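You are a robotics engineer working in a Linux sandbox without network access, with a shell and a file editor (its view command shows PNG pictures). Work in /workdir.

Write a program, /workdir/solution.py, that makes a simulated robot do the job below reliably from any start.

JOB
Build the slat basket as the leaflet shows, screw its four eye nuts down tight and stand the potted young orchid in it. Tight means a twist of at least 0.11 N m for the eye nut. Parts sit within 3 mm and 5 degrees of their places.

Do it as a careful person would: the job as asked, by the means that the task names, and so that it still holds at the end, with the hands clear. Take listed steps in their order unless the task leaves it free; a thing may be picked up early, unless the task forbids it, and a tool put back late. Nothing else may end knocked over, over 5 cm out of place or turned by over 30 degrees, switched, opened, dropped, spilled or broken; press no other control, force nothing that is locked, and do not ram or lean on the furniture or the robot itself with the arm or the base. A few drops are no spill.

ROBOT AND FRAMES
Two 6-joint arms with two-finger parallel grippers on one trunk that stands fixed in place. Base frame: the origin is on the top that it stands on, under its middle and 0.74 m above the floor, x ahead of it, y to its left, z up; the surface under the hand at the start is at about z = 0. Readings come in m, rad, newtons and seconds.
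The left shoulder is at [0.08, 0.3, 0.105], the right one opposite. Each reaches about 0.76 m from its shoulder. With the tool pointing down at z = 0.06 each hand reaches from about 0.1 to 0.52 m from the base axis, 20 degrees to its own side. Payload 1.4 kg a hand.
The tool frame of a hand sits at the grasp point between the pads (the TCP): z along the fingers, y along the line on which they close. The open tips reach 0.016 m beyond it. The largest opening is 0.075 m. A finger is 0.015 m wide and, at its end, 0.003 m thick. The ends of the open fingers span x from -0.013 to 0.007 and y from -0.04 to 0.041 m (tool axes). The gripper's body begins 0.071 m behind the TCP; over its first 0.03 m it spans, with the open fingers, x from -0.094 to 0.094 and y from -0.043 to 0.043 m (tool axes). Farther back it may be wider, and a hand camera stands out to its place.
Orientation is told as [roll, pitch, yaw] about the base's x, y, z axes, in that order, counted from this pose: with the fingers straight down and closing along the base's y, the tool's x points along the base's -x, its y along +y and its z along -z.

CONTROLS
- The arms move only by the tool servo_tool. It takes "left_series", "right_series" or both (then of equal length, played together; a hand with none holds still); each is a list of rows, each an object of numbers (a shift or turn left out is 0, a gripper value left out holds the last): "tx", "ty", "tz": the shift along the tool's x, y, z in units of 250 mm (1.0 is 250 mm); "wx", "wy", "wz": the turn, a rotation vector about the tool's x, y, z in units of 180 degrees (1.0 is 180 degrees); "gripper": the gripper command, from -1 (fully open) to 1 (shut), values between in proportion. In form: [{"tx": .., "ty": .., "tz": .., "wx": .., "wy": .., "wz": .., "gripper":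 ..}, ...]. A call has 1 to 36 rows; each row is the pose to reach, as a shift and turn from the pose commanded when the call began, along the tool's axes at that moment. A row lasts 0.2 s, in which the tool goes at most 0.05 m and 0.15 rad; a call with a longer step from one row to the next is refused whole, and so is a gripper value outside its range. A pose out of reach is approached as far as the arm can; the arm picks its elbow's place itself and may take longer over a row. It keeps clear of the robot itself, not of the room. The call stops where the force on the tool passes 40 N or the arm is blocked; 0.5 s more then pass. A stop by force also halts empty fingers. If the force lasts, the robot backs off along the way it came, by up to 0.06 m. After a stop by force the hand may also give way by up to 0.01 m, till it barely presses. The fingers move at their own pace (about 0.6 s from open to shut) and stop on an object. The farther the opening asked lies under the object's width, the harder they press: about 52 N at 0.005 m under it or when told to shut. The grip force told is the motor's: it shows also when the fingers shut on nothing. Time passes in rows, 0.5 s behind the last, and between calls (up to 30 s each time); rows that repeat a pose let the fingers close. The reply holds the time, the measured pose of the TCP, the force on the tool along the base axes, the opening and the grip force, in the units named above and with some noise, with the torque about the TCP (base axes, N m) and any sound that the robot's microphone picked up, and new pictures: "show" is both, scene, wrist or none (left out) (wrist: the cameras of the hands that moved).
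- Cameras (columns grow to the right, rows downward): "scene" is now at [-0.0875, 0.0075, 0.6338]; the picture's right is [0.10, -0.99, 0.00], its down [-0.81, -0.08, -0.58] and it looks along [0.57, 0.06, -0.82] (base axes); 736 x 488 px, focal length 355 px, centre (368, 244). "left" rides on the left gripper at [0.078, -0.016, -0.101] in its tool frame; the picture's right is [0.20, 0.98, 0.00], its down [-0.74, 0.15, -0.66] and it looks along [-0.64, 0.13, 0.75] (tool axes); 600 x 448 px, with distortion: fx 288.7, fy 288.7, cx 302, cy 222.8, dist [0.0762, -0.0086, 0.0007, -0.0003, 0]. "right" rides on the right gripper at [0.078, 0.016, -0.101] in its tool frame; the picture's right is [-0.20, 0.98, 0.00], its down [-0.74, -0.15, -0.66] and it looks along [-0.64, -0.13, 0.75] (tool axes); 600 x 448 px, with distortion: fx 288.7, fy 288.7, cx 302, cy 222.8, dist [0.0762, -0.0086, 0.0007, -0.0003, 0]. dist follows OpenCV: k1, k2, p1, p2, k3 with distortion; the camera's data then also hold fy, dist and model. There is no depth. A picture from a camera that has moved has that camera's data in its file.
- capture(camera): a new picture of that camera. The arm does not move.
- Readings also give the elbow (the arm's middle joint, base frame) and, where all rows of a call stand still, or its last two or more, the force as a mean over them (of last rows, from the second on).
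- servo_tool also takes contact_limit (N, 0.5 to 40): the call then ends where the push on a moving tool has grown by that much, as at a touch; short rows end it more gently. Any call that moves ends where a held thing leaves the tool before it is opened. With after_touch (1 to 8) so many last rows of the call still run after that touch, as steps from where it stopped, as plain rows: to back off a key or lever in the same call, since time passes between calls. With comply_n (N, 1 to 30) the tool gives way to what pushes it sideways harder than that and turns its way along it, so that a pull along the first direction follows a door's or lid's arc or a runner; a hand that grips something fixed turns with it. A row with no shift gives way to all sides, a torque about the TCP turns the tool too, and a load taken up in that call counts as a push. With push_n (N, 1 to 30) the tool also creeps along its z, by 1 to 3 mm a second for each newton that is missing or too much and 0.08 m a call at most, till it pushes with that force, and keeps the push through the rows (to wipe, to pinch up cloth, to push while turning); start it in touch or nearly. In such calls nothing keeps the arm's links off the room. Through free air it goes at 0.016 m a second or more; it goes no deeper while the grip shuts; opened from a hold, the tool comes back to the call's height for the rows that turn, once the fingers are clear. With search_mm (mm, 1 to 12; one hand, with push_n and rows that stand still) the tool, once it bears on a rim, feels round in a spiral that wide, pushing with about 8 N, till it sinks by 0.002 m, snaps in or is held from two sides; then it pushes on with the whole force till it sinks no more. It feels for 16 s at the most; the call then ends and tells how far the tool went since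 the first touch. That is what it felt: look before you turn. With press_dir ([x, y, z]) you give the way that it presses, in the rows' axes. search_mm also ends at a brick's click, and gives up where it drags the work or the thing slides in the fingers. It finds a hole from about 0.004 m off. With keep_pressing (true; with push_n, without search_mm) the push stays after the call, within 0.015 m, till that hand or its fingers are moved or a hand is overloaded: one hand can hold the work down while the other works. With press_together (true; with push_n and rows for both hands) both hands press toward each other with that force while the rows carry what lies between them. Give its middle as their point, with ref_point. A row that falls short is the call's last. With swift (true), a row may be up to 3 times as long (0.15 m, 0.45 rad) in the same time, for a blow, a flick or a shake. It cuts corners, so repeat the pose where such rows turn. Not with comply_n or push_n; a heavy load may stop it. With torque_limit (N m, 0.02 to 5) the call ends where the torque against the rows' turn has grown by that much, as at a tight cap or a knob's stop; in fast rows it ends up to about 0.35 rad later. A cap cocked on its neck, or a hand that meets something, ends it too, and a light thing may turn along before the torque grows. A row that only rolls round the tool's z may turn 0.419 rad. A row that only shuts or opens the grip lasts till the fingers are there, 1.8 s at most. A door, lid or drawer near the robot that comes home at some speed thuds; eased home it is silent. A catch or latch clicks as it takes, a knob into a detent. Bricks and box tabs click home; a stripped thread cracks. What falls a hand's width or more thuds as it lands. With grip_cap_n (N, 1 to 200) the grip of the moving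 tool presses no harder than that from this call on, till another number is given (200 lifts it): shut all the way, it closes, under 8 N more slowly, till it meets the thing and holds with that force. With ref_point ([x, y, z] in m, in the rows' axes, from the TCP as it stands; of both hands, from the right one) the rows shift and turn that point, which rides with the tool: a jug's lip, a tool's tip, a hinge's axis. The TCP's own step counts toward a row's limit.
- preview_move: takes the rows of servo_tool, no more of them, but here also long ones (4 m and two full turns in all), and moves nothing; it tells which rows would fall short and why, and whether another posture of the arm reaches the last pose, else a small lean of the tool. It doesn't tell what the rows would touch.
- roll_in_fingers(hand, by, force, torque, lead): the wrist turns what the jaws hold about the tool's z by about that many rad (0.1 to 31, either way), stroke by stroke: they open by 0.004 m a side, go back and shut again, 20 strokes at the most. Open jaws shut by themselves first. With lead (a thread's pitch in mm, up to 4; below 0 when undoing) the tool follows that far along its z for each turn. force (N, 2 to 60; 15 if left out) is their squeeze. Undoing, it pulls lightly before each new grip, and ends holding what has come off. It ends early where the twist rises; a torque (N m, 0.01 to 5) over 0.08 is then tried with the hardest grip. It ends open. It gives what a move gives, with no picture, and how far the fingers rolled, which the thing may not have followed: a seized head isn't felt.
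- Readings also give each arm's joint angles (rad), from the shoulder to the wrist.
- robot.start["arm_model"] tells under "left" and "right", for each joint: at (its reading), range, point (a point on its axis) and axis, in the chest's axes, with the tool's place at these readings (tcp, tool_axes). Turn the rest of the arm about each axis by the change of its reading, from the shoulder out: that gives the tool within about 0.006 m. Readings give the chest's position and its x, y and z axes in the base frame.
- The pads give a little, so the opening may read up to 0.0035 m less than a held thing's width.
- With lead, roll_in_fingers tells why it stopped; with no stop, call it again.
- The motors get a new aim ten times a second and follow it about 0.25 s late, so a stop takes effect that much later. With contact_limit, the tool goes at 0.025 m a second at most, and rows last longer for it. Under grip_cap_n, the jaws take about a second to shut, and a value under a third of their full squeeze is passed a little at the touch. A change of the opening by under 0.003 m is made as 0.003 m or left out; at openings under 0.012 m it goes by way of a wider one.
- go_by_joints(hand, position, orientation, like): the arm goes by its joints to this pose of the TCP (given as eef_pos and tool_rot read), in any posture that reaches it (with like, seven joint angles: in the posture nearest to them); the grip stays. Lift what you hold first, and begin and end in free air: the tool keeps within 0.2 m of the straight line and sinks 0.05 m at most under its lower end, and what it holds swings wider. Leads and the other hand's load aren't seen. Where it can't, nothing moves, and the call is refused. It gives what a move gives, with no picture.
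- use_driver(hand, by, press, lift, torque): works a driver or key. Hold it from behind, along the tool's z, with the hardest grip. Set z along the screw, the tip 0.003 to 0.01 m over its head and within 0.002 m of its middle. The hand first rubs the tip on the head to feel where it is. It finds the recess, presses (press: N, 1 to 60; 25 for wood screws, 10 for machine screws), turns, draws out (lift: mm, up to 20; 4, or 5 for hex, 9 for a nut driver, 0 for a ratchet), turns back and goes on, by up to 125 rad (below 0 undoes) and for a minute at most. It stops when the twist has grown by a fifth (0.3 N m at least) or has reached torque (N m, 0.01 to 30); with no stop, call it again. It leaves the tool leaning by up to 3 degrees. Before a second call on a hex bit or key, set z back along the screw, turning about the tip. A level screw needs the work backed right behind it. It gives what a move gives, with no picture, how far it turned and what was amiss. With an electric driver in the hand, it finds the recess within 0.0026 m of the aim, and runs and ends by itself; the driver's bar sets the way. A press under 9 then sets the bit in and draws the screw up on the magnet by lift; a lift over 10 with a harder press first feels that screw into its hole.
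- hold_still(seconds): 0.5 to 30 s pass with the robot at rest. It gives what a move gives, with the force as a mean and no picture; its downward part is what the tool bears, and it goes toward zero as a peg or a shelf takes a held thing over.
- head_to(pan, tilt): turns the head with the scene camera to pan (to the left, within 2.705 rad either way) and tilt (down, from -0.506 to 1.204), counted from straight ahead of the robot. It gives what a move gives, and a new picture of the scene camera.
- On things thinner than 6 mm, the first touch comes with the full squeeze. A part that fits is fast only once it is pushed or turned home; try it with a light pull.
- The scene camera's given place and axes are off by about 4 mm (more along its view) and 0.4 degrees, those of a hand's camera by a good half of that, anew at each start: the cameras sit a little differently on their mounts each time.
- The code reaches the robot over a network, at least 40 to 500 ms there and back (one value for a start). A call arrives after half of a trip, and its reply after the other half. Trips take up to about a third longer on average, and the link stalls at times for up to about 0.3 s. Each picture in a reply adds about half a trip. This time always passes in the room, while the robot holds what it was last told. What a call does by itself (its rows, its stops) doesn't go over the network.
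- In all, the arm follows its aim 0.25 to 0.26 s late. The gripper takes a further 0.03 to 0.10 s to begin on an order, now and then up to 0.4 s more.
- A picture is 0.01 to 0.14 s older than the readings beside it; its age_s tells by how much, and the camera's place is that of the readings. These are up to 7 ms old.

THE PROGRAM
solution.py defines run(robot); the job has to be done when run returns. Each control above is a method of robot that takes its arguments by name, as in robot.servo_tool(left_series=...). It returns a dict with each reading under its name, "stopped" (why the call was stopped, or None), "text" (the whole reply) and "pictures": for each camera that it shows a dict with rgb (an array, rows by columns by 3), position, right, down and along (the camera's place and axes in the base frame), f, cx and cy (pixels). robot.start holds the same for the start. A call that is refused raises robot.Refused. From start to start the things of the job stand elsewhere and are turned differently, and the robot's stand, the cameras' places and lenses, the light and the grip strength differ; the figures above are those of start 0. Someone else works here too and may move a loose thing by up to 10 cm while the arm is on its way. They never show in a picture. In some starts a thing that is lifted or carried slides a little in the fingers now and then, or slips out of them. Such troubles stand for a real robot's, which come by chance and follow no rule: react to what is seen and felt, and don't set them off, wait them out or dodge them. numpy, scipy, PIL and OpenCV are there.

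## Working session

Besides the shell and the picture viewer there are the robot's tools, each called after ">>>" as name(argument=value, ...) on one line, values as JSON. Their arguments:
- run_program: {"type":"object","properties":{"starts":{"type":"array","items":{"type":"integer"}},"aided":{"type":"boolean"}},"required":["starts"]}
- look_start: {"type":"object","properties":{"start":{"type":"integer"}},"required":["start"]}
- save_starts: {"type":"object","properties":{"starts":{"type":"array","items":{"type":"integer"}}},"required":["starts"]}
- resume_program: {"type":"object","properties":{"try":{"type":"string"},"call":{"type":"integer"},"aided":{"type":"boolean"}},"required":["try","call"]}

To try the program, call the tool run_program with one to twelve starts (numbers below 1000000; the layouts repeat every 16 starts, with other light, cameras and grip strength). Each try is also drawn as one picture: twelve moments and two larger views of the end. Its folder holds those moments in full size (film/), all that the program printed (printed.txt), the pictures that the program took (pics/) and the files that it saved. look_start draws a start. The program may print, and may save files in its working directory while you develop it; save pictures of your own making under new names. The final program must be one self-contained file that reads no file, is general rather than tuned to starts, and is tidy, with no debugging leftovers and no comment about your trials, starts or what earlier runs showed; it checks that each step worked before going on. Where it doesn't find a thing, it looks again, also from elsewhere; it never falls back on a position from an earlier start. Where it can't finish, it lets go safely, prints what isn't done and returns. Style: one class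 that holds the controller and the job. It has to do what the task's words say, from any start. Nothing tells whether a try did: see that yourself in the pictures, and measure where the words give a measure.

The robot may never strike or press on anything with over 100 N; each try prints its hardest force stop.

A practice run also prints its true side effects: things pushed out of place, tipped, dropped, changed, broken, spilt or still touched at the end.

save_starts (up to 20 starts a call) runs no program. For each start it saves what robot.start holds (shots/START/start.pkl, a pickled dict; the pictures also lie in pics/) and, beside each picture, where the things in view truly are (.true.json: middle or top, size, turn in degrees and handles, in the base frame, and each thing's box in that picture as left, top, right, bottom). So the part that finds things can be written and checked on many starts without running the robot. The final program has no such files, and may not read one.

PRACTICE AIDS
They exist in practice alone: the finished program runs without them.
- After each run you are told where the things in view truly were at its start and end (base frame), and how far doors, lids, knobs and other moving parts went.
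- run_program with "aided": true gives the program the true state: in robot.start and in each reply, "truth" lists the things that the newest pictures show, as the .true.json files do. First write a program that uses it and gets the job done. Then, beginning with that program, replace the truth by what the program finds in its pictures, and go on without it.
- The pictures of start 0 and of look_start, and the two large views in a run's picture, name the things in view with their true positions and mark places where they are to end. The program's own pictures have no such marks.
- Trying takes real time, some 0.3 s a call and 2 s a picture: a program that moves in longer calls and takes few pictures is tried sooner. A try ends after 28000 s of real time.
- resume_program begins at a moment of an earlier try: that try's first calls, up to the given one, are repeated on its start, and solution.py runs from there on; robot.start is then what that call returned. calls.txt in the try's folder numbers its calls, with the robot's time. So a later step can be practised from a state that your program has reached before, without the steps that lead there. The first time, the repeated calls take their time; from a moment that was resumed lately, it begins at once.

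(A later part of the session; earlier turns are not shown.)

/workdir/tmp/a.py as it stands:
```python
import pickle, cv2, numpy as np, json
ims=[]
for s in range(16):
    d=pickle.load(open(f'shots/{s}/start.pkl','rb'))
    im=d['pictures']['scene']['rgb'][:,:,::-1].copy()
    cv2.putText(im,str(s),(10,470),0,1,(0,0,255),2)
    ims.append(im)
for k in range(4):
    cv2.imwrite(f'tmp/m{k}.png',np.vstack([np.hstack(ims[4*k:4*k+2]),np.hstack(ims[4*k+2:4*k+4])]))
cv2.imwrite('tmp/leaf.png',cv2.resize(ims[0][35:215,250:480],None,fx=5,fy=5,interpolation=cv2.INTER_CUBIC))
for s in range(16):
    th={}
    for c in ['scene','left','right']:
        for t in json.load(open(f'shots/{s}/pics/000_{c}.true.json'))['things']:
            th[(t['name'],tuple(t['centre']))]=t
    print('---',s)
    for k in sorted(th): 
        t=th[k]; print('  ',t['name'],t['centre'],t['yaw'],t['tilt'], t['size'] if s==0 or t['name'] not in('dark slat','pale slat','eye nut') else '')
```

View /workdir/tmp/leaf.png

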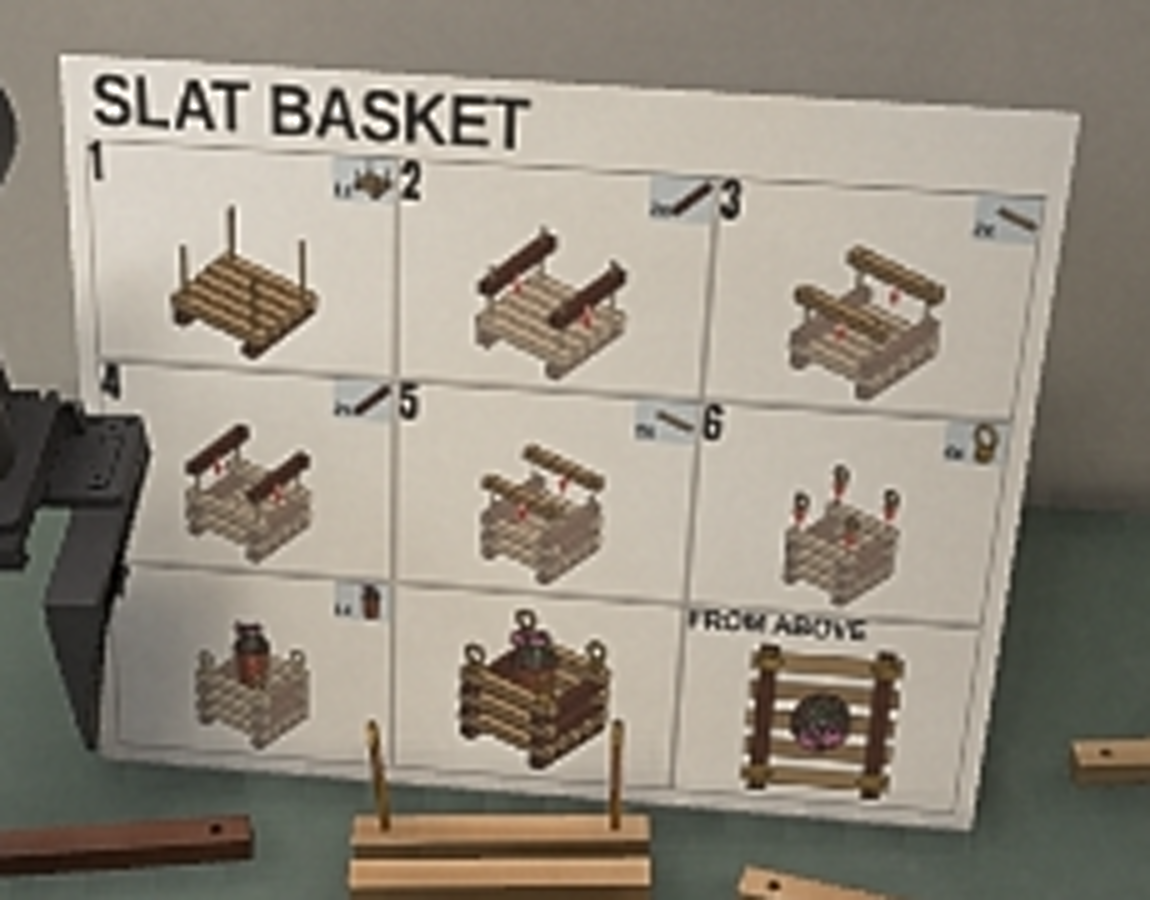

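View /workdir/tmp/m0.png

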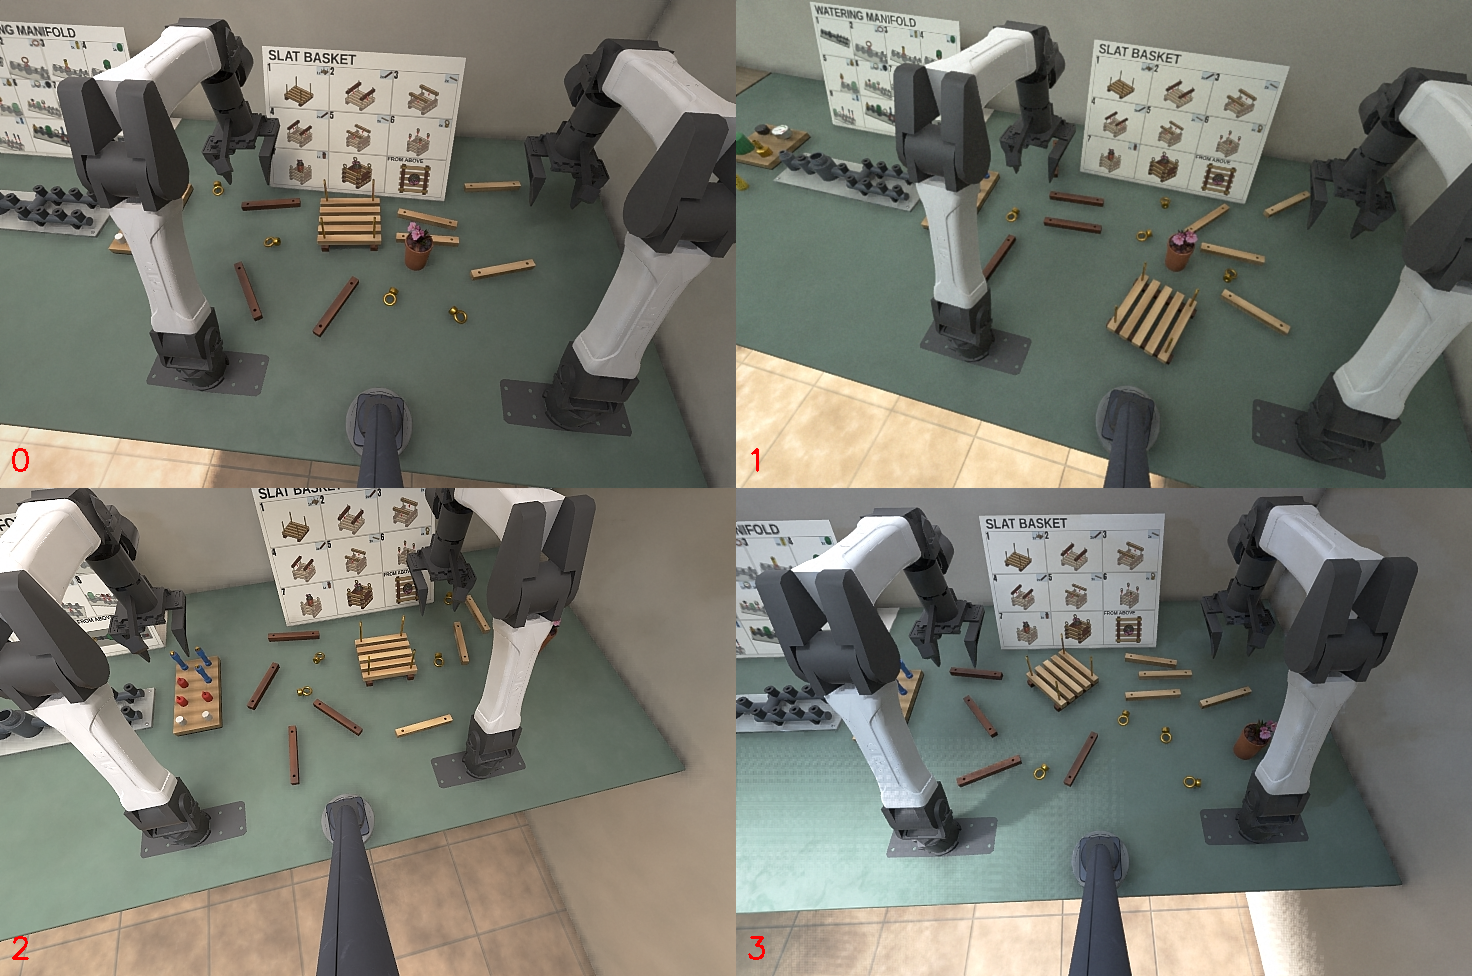

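View /workdir/tmp/m1.png

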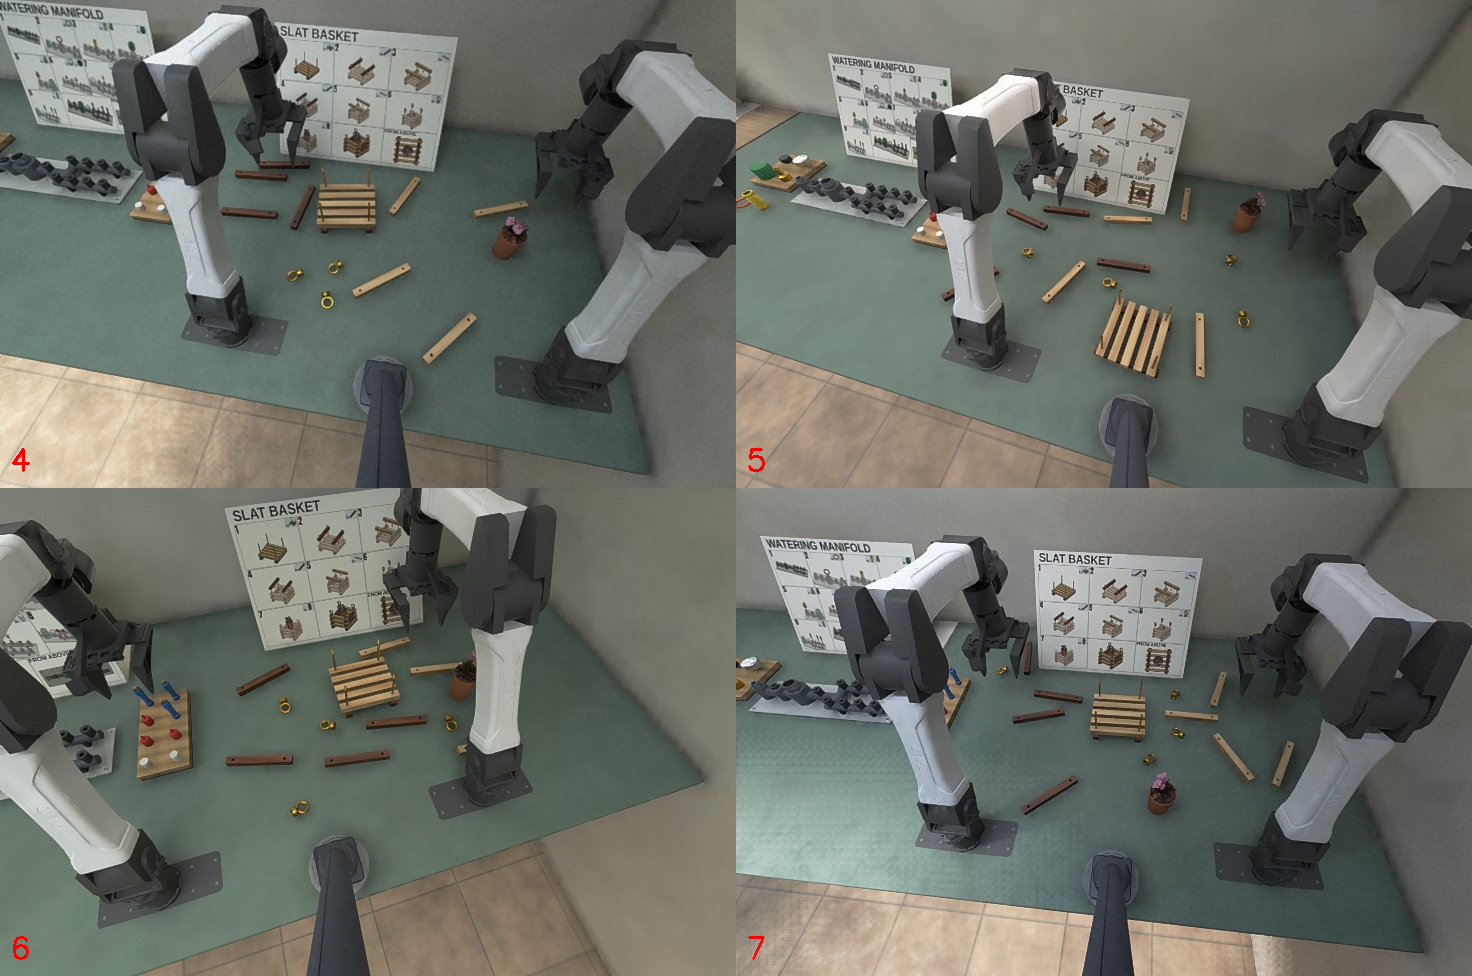

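View /workdir/tmp/m2.png

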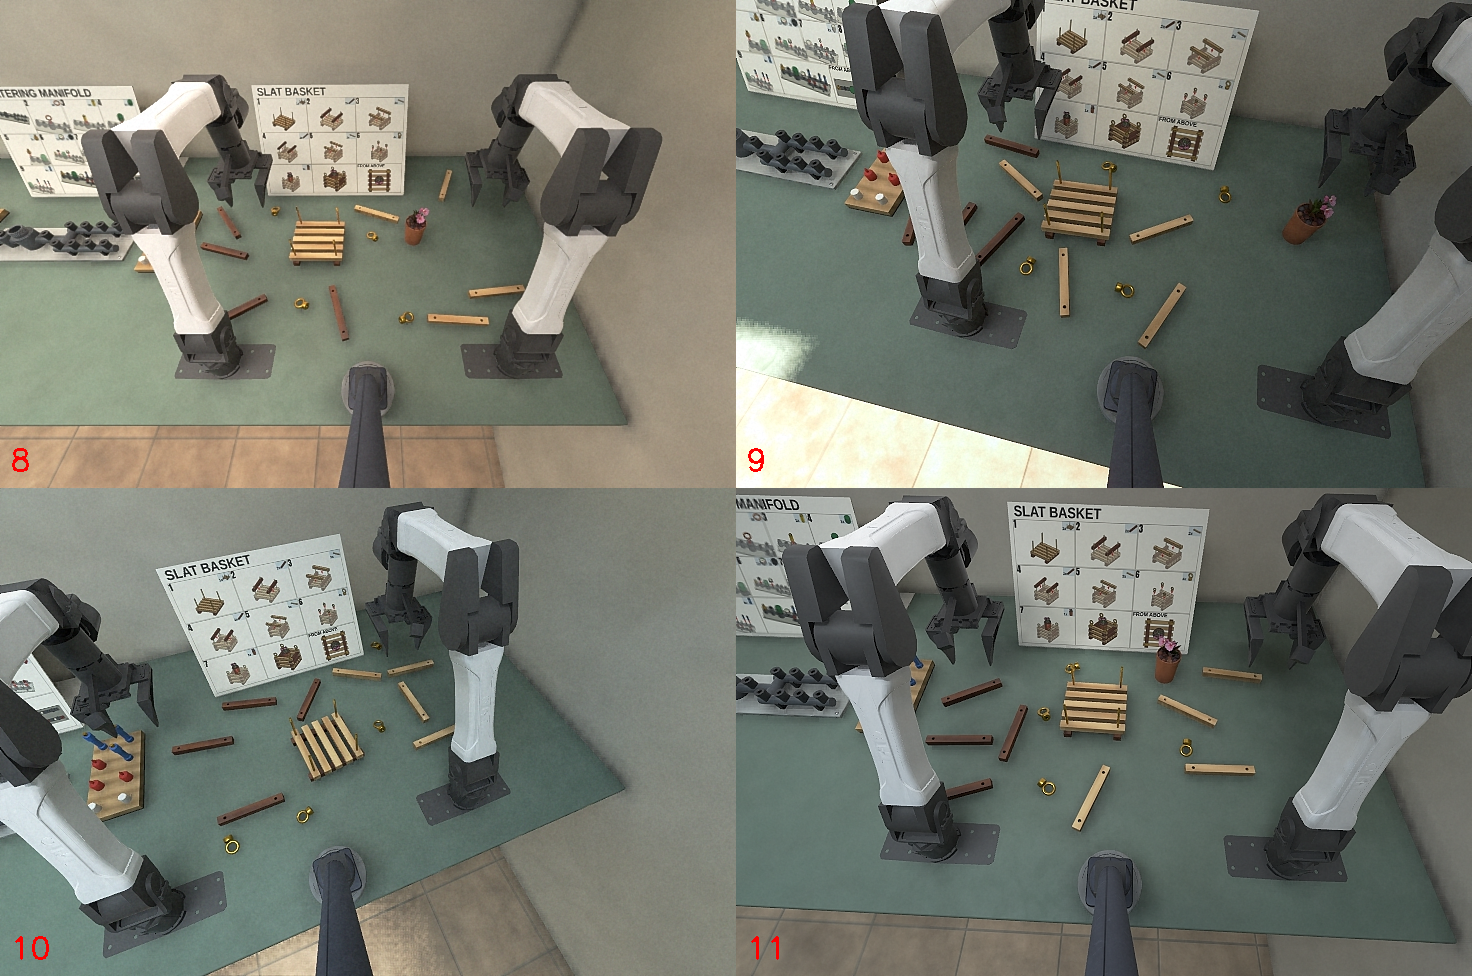

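View /workdir/tmp/m3.png

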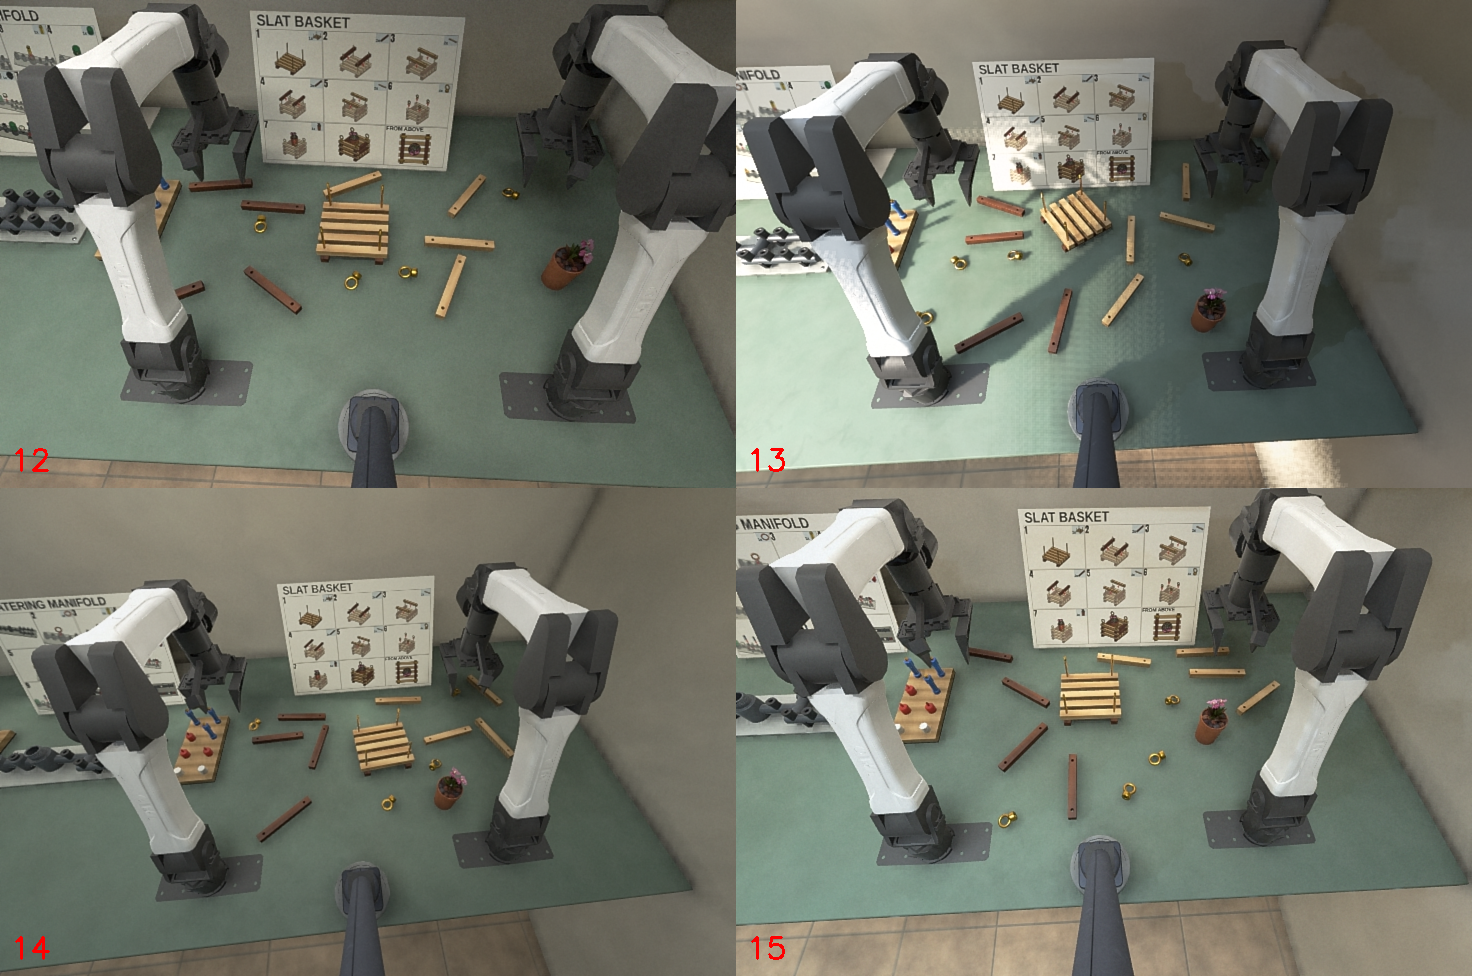

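```bash
cd /workdir; cat > solution.py <<'E'
import numpy as np, time, os, sys, pickle
from scipy.spatial.transform import Rotation as Rot
R0=np.diag([-1.,1,-1])
def rpy(r): return Rot.from_euler('xyz',r).as_matrix()@R0
class C:
    def __init__(s,robot):
        s.r=robot; s.last=robot.start; s.log=[]
    def pose(s,h):
        return np.array(s.last[h+'_eef_pos']), rpy(s.last[h+'_tool_rot'])
    def move(s,h,p,R,grip=None,show='none',**kw):
        p0,Ra=s.pose(h)
        d=Ra.T@(np.array(p)-p0); w=Rot.from_matrix(Ra.T@R).as_rotvec()
        n=int(max(1,np.ceil(np.linalg.norm(d)/0.025),np.ceil(np.linalg.norm(w)/0.12)))
        rows=[]
        for i in range(1,n+1):
            a=d*i/n/0.25; b=w*i/n/np.pi
            row=dict(tx=a[0],ty=a[1],tz=a[2],wx=b[0],wy=b[1],wz=b[2])
            if grip is not None: row['gripper']=grip
            rows.append(row)
        t=time.time()
        s.last=s.r.servo_tool(**{h+'_series':rows},show=show,**kw)
        s.log.append(s.last)
        p1,R1=s.pose(h)
        print('move',h,np.round(p,4),'err',np.round((p1-p)*1000,1),np.round(np.degrees(Rot.from_matrix(R1@R.T).as_rotvec()),2),s.last['stopped'],s.last[h+'_force'],s.last[h+'_joint angles'],'t',s.last['time_s'],round(time.time()-t,2))
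def run(robot):
    print(os.getcwd(), os.path.exists('/workdir/tmp/a.py'), sys.version)
    print(robot.start.keys()); print(robot.start.get('truth'))
    c=C(robot)
    c.move('left',[0.40,0.3,0.17],rpy([0,0,0]))
    c.move('left',[0.40,0.096,0.15],rpy([0,0,0]),show='both')
    print(c.last['text']); print(c.last.keys())
    c.move('left',[0.40,0.096,0.15],rpy([0,0,0]),show='wrist')
    c.move('left',[0.40,0.096,0.12],rpy([0,0,0]),show='wrist')
    c.move('left',[0.45,0.096,0.12],rpy([0,0,0]),show='wrist')
    c.move('left',[0.40,0.096,0.14],rpy([0,0,-1.0]),show='both')
    c.move('left',[0.45,0.13,0.16],rpy([0,-0.6,0]),show='both')
    c.move('left',[0.40,0.2,0.16],rpy([0,0,0]))
    c.move('left',[0.334,0.26,0.06],rpy([0,0,0]),show='wrist')
    c.move('left',[0.334,0.26,0.035],rpy([0,0,0]),show='both')
    c.move('left',[0.334,0.26,0.08],rpy([0,0,0]),grip=1,show='both')
    c.move('left',[0.334,0.26,0.08],rpy([0,0,1.5]),grip=1,show='both')
    c.move('right',[0.34,-0.15,0.15],rpy([0,0,1.2]),show='both')
    c.move('right',[0.34,-0.15,0.07],rpy([0,0,1.2]),show='both')
    pickle.dump(c.log,open('log.pkl','wb'))
E
```

```text
(no output)
```

>>> run_program(starts=[0], aided=true)

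```text
start 0: the program ran to its end; ended at 24 s after 14 calls; force stops 0; side effects: none; picture: runs/003_start0/film.png
truly, at the start (base frame, m): slat basket floor middle [0.397, 0.096, 0.049], turned -84.0 degrees; dark slat middle [0.439, 0.286, 0.008], turned 101.0 degrees; dark slat middle [0.214, 0.275, 0.008], turned 33.0 degrees; pale slat middle [0.312, -0.229, 0.008], turned -72.0 degrees; pale slat middle [0.373, -0.075, 0.008], turned -89.0 degrees; dark slat middle [0.199, 0.096, 0.008], turned 154.0 degrees; pale slat middle [0.548, -0.231, 0.008], turned 99.0 degrees; pale slat middle [0.43, -0.075, 0.008], turned -101.0 degrees; potted young orchid middle [0.318, -0.052, 0.06], turned -171.0 degrees; eye nut middle [0.475, 0.428, 0.006], turned -69.0 degrees; eye nut middle [0.227, -0.006, 0.006], turned -111.0 degrees; eye nut middle [0.203, -0.136, 0.006], turned -34.0 degrees; eye nut middle [0.334, 0.26, 0.006], turned 179.0 degrees; blue mister middle [0.401, 0.512, 0.042], turned -90.0 degrees; blue mister middle [0.453, 0.512, 0.042], turned -90.0 degrees; outlet block middle [0.375, 0.54, 0.009], turned -90.0 degrees
truly, at the end (base frame, m): slat basket floor middle [0.397, 0.096, 0.049], turned -84.0 degrees; dark slat middle [0.439, 0.286, 0.008], turned 101.0 degrees; dark slat middle [0.214, 0.275, 0.008], turned 33.0 degrees; pale slat middle [0.312, -0.229, 0.008], turned -72.0 degrees; pale slat middle [0.373, -0.075, 0.008], turned -89.0 degrees; dark slat middle [0.178, 0.415, 0.008], turned 34.0 degrees; dark slat middle [0.199, 0.096, 0.008], turned 154.0 degrees; pale slat middle [0.548, -0.231, 0.008], turned 99.0 degrees; pale slat middle [0.43, -0.075, 0.008], turned -101.0 degrees; potted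 young orchid middle [0.318, -0.052, 0.06], turned -171.0 degrees; eye nut middle [0.475, 0.428, 0.006], turned -69.0 degrees; eye nut middle [0.227, -0.006, 0.006], turned -111.0 degrees; eye nut middle [0.203, -0.136, 0.006], turned -34.0 degrees; eye nut middle [0.334, 0.26, 0.006], turned 179.0 degrees; red dripper middle [0.349, 0.512, 0.027], turned -90.0 degrees; white blanking plug middle [0.297, 0.512, 0.021], turned -90.0 degrees
-1.745]
chest position: [0.0001, -0.0001, 0.1049]
chest axes: [[1.0, 0.0, 0.0], [0.0, 1.0, 0.0], [0.0, 0.0, 1.0]]
head pan, tilt: [0.103, 0.956]
dict_keys(['stopped', 'text', 'time_s', 'left_eef_pos', 'left_tool_rot', 'left_force', 'left_wrist_torque', 'left_grip_width', 'left_gripper_force', 'left_joint angles', 'left_elbow', 'left hand out of reach, approached as far as the arm can', 'right_eef_pos', 'right_tool_rot', 'right_force', 'right_wrist_torque', 'right_grip_width', 'right_gripper_force', 'right_joint angles', 'right_elbow', "left joints allow a turn about the tool's z of", 'chest position', 'chest axes', 'head pan, tilt', 'truth', 'pictures'])
move left [0.4   0.096 0.15 ] err [-2.3 90.  -1.6] [-0.52 -0.57 -0.12] None [-1.3, 0.2, -0.3] [0.288, 0.51, 0.0, 1.086, 1.532, 1.566, 0.286] t 4.0 1.17
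move left [0.4   0.096 0.12 ] err [-0.8  0.   0.2] [ 0.17 -0.29 -0.29] None [1.4, -1.3, 0.8] [0.492, 0.682, 0.0, 0.925, 1.531, 1.576, 0.487] t 5.5 1.22
move left [0.45  0.096 0.12 ] err [-48.1   0.2  -1.7] [ 0.11 -0.23  0.  ] None [-1.3, 1.0, -0.9] [0.487, 0.693, 0.0, 0.916, 1.529, 1.574, 0.489] t 6.4 0.88
move left [0.4   0.096 0.14 ] err [  0.8   1.8 -20.9] [-0.09 -0.57 48.19] None [0.0, 0.6, -0.1] [0.501, 0.695, 0.0, 0.909, 1.531, 1.578, 0.344] t 7.5 1.41
move left [0.45 0.13 0.16] err [ 0.3 -1.1  0.1] [-0.09  0.17 -0.47] None [0.9, -1.2, 0.8] [0.473, 0.248, 0.0, 1.466, 0.881, 1.824, 0.393] t 9.5 1.74
move left [0.4  0.2  0.16] err [ 3.8 -4.5  0.4] [ 0.12 -3.61  0.23] None [-2.5, -0.4, -1.2] [0.272, 0.485, 0.0, 1.066, 1.529, 1.59, 0.274] t 11.3 0.87
move left [0.334 0.26  0.06 ] err [-1.1 -0.7 -1.6] [-0.23  0.23  0.12] None [2.0, -0.1, 0.5] [0.126, 0.216, 0.0, 1.852, 1.077, 1.567, 0.127] t 13.2 1.48
move left [0.334 0.26  0.035] err [-0.2 -0.5  1.3] [-0.12 -0.23 -0.23] None [-0.2, -0.1, 1.0] [0.126, 0.237, 0.0, 1.918, 0.983, 1.569, 0.122] t 14.1 1.24
move left [0.334 0.26  0.08 ] err [ 1.  -0.3 -1. ] [ 0.11  0.11 -0.  ] None [-0.5, -0.2, -0.7] [0.126, 0.206, 0.0, 1.782, 1.155, 1.573, 0.127] t 15.8 1.52
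move left [0.334 0.26  0.08 ] err [-0.3  0.5  0.4] [ 0.13  0.22 -0.23] None [1.3, 0.3, 0.3] [-0.014, 0.04, 0.0, 1.963, 1.143, 1.573, 1.482] t 19.2 2.71
move right [ 0.34 -0.15  0.15] err [-0.2  0.3 -1.1] [ 0.15  0.06 -0.23] None [0.2, 0.4, -0.6] [0.572, 0.318, 0.0, 1.361, 1.463, 1.569, -0.623] t 22.2 2.24
move right [ 0.34 -0.15  0.07] err [ 1.2 -0.1  2.1] [-0.26 -0.02  0.11] None [1.3, 0.3, 0.9] [0.572, 0.328, 0.0, 1.655, 1.162, 1.574, -0.63] t 23.8 1.96
```

```bash
cd /workdir; ls runs/003_start0 runs/003_start0/*; cut -c1-600 runs/003_start0/printed.txt | head -40; cat runs/003_start0/calls.txt | cut -c1-200
```

```text
runs/003_start0/calls.txt
runs/003_start0/film.png
runs/003_start0/log.pkl
runs/003_start0/printed.txt
runs/003_start0/solution.py

runs/003_start0:
calls.txt
film
film.png
log.pkl
pics
printed.txt
solution.py

runs/003_start0/film:
00_0s.png
01_3s.png
02_8s.png
03_8s.png
04_10s.png
05_14s.png
06_16s.png
07_19s.png
08_22s.png
09_22s.png
10_24s.png
11_24s.png

runs/003_start0/pics:
000_left.json
000_left.png
000_right.json
000_right.png
000_scene.json
000_scene.png
002_left.json
002_left.png
002_scene.json
002_scene.png
003_left.json
003_left.png
004_left.json
004_left.png
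005_left.json
005_left.png
006_left.json
006_left.png
006_scene.json
006_scene.png
007_left.json
007_left.png
007_scene.json
007_scene.png
009_left.json
009_left.png
010_left.json
010_left.png
010_scene.json
010_scene.png
011_left.json
011_left.png
011_scene.json
011_scene.png
012_left.json
012_left.png
012_scene.json
012_scene.png
013_right.json
013_right.png
013_scene.json
013_scene.png
014_right.json
014_right.png
014_scene.json
014_scene.png
/workdir/runs/003_start0 True 3.13.15 (main, Aug  5 2026, 12:25:43) [GCC 15.3.0]
dict_keys(['stopped', 'text', 'time_s', 'left_eef_pos', 'left_tool_rot', 'left_force', 'left_wrist_torque', 'left_grip_width', 'left_gripper_force', 'left_joint angles', 'left_elbow', 'right_eef_pos', 'right_tool_rot', 'right_force', 'right_wrist_torque', 'right_grip_width', 'right_gripper_force', 'right_joint angles', 'right_elbow', 'chest position', 'chest axes', 'head pan, tilt', 'truth', 'pictures', 'arm_model'])
[{'name': 'slat basket floor', 'centre': [0.397, 0.096, 0.049], 'size': [0.134, 0.134, 0.097], 'yaw': -84.0, 'tilt': 0, 'foot_top_z': [0.0, 0.097]}, {'name': 'dark slat', 'centre': [0.439, 0.286, 0.008], 'size': [0.134, 0.016, 0.015], 'yaw': 101.0, 'tilt': 0, 'foot_top_z': [0.0, 0.015]}, {'name': 'dark slat', 'centre': [0.214, 0.275, 0.008], 'size': [0.134, 0.016, 0.015], 'yaw': 33.0, 'tilt': 0, 'foot_top_z': [0.0, 0.015]}, {'name': 'pale slat', 'centre': [0.312, -0.229, 0.008], 'size': [0.134, 0.016, 0.015], 'yaw': -72.0, 'tilt': 0, 'foot_top_z': [0.0, 0.015]}, {'name': 'pale slat', 'centre':
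move left [0.4  0.3  0.17] err [ -1.5  -1.3 -16.4] [-0.17 -0.11  0.11] None [-1.8, 0.7, -2.6] [0.002, 0.452, 0.0, 1.155, 1.534, 1.567, 0.003] t 1.1 0.63
move left [0.4   0.096 0.15 ] err [-1.600e+00  1.135e+02  1.000e-01] [-0.4  -0.46 -0.12] None [-0.5, 0.0, -0.3] [0.23, 0.487, 0.0, 1.114, 1.531, 1.566, 0.229] t 2.7 1.63
time_s: 2.7
left_eef_pos: [0.3984, 0.2095, 0.1501]
left_tool_rot: [-0.007, -0.008, -0.002]
left_force: [-0.5, 0.0, -0.3]
left_wrist_torque: [0.01, 0.0, 0.0]
left_grip_width: 0.075
left_gripper_force: 0.0
left_joint angles: [0.23, 0.487, 0.0, 1.114, 1.531, 1.566, 0.229]
left_elbow: [0.1999, 0.2669, 0.3379]
left hand out of reach, approached as far as the arm can: row 5 (row 5: joint 4 at its end (1 is at the shoulder); short by 0.023 m and 0.0 rad)
right_eef_pos: [0.3977, -0.2977, 0.1307]
right_tool_rot: [0.004, 0.0, -0.002]
right_force: [-0.4, -0.2, 0.6]
right_wrist_torque: [0.0, -0.02, -0.01]
right_grip_width: 0.075
right_gripper_force: 0.0
right_joint angles: [0.005, 0.435, 0.0, 1.272, 1.436, 1.567, 0.007]
right_elbow: [0.1909, -0.299, 0.3451]
left joints allow a turn about the tool's z of: [2.269, -1.745]
chest position: [0.0001, -0.0001, 0.1049]
chest axes: [[1.0, 0.0, 0.0], [0.0, 1.0, 0.0], [0.0, 0.0, 1.0]]
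head pan, tilt: [0.103, 0.956]
dict_keys(['stopped', 'text', 'time_s', 'left_eef_pos', 'left_tool_rot', 'left_force', 'left_wrist_torque', 'left_grip_width', 'left_gripper_force', 'left_joint angles', 'left_elbow', 'left hand out of reach, approached as far as the arm can', 'right_eef_pos', 'right_tool_rot', 'right_force', 'right_wrist_torque', 'right_grip_width', 'right_gripper_force', 'right_joint angles', 'right_elbow', "left joints allow a turn about the tool's z of", 'chest position', 'chest axes', 'head pan, tilt', 'truth', 'pictures'])
move left [0.4   0.096 0.15 ] err [-2.3 90.  -1.6] [-0.52 -0.57 -0.12] None [-1.3, 0.2, -0.3] [0.288, 0.51, 0.0, 1.086, 1.532, 1.566, 0.286] t 4.0 1.17
move left [0.4   0.096 0.12 ] err [-0.8  0.   0.2] [ 0.17 -0.29 -0.29] None [1.4, -1.3, 0.8] [0.492, 0.682, 0.0, 0.925, 1.531, 1.576, 0.487] t 5.5 1.22
move left [0.45  0.096 0.12 ] err [-48.1   0.2  -1.7] [ 0.11 -0.23  0.  ] None [-1.3, 1.0, -0.9] [0.487, 0.693, 0.0, 0.916, 1.529, 1.574, 0.489] t 6.4 0.88
move left [0.4   0.096 0.14 ] err [  0.8   1.8 -20.9] [-0.09 -0.57 48.19] None [0.0, 0.6, -0.1] [0.501, 0.695, 0.0, 0.909, 1.531, 1.578, 0.344] t 7.5 1.41
move left [0.45 0.13 0.16] err [ 0.3 -1.1  0.1] [-0.09  0.17 -0.47] None [0.9, -1.2, 0.8] [0.473, 0.248, 0.0, 1.466, 0.881, 1.824, 0.393] t 9.5 1.74
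move left [0.4  0.2  0.16] err [ 3.8 -4.5  0.4] [ 0.12 -3.61  0.23] None [-2.5, -0.4, -1.2] [0.272, 0.485, 0.0, 1.066, 1.529, 1.59, 0.274] t 11.3 0.87
move left [0.334 0.26  0.06 ] err [-1.1 -0.7 -1.6] [-0.23  0.23  0.12] None [2.0, -0.1, 0.5] [0.126, 0.216, 0.0, 1.852, 1.077, 1.567, 0.127] t 13.2 1.48
move left [0.334 0.26  0.035] err [-0.2 -0.5  1.3] [-0.12 -0.23 -0.23] None [-0.2, -0.1, 1.0] [0.126, 0.237, 0.0, 1.918, 0.983, 1.569, 0.122] t 14.1 1.24
move left [0.334 0.26  0.08 ] err [ 1.  -0.3 -1. ] [ 0.11  0.11 -0.  ] None [-0.5, -0.2, -0.7] [0.126, 0.206, 0.0, 1.782, 1.155, 1.573, 0.127] t 15.8 1.52
move left [0.334 0.26  0.08 ] err [-0.3  0.5  0.4] [ 0.13  0.22 -0.23] None [1.3, 0.3, 0.3] [-0.014, 0.04, 0.0, 1.963, 1.143, 1.573, 1.482] t 19.2 2.71
move right [ 0.34 -0.15  0.15] err [-0.2  0.3 -1.1] [ 0.15  0.06 -0.23] None [0.2, 0.4, -0.6] [0.572, 0.318, 0.0, 1.361, 1.463, 1.569, -0.623] t 22.2 2.24
move right [ 0.34 -0.15  0.07] err [ 1.2 -0.1  2.1] [-0.26 -0.02  0.11] None [1.3, 0.3, 0.9] [0.572, 0.328, 0.0, 1.655, 1.162, 1.574, -0.63] t 23.8 1.96
1 1.1 s servo_tool
2 2.7 s servo_tool
3 4.0 s servo_tool
4 5.5 s servo_tool
5 6.4 s servo_tool
6 7.5 s servo_tool
7 9.5 s servo_tool
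8 11.3 s servo_tool
9 13.2 s servo_tool
10 14.1 s servo_tool
11 15.8 s servo_tool
12 19.2 s servo_tool
13 22.2 s servo_tool
14 23.8 s servo_tool
```

View /workdir/runs/003_start0/film.png

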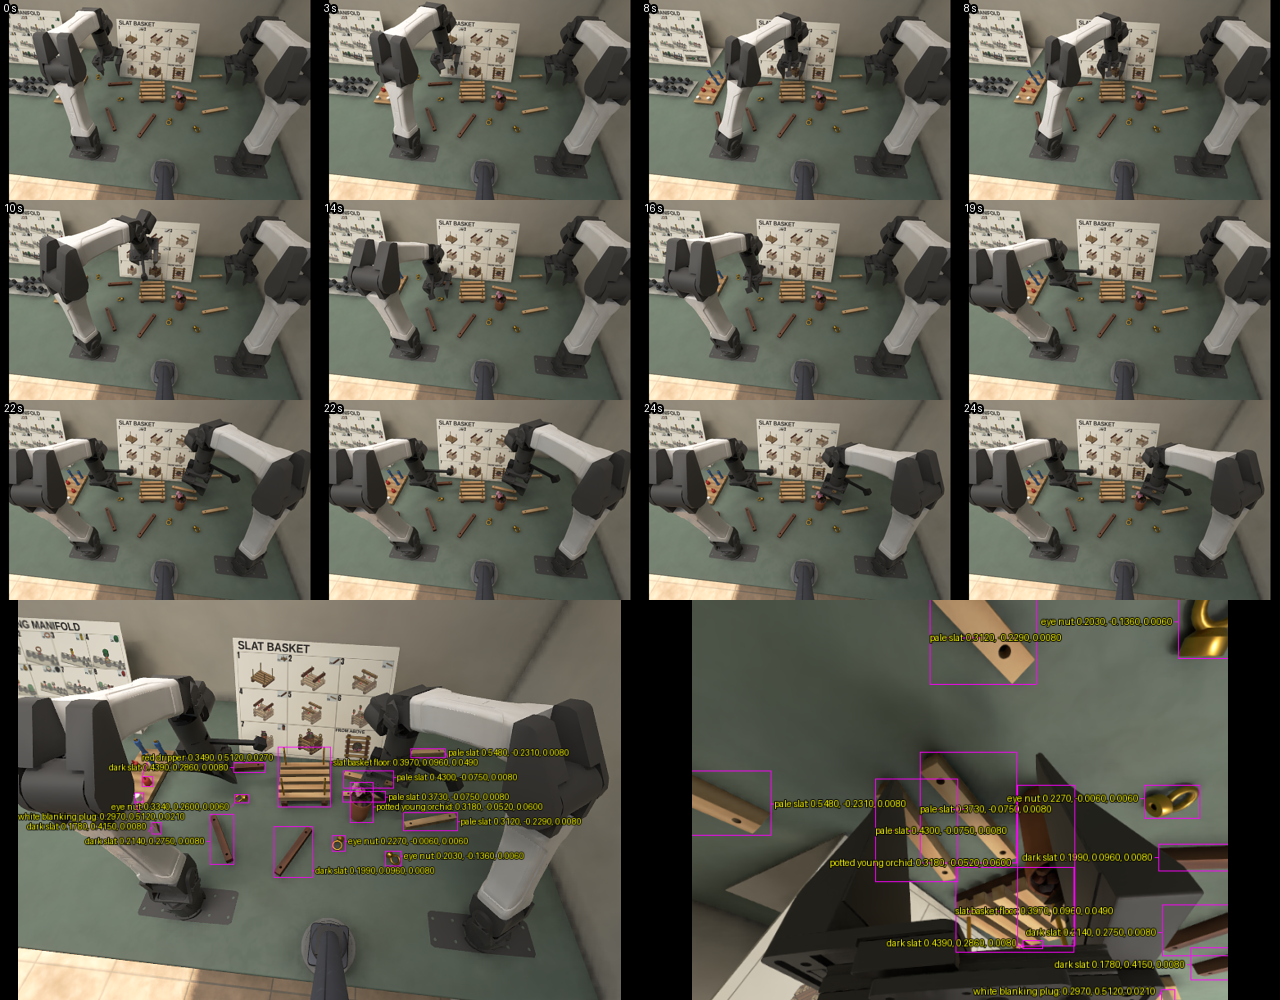

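```bash
cd /workdir; cat > tmp/mont.py <<'E'
import sys, cv2, numpy as np
# usage: mont.py out cols scale files...
out,cols,sc=sys.argv[1],int(sys.argv[2]),float(sys.argv[3])
ims=[]
for f in sys.argv[4:]:
    im=cv2.imread(f); im=cv2.resize(im,None,fx=sc,fy=sc,interpolation=cv2.INTER_CUBIC if sc>1 else cv2.INTER_AREA)
    cv2.putText(im,f.split('/')[-1][:-4],(5,15),0,0.5,(0,255,255),1); ims.append(im)
H=max(i.shape[0] for i in ims); W=max(i.shape[1] for i in ims)
rows=(len(ims)+cols-1)//cols
M=np.zeros((rows*H,cols*W,3),np.uint8)
for k,i in enumerate(ims): M[k//cols*H:k//cols*H+i.shape[0],k%cols*W:k%cols*W+i.shape[1]]=i
cv2.imwrite(out,M)
E
P=runs/003_start0/pics; python3 tmp/mont.py tmp/o.png 3 1 $P/004_left.png $P/006_left.png $P/007_left.png $P/009_left.png $P/010_left.png $P/011_left.png $P/013_right.png $P/014_right.png $P/012_left.png; python3 tmp/mont.py tmp/o2.png 1 2 $P/013_scene.png
```

```text
(no output)
```

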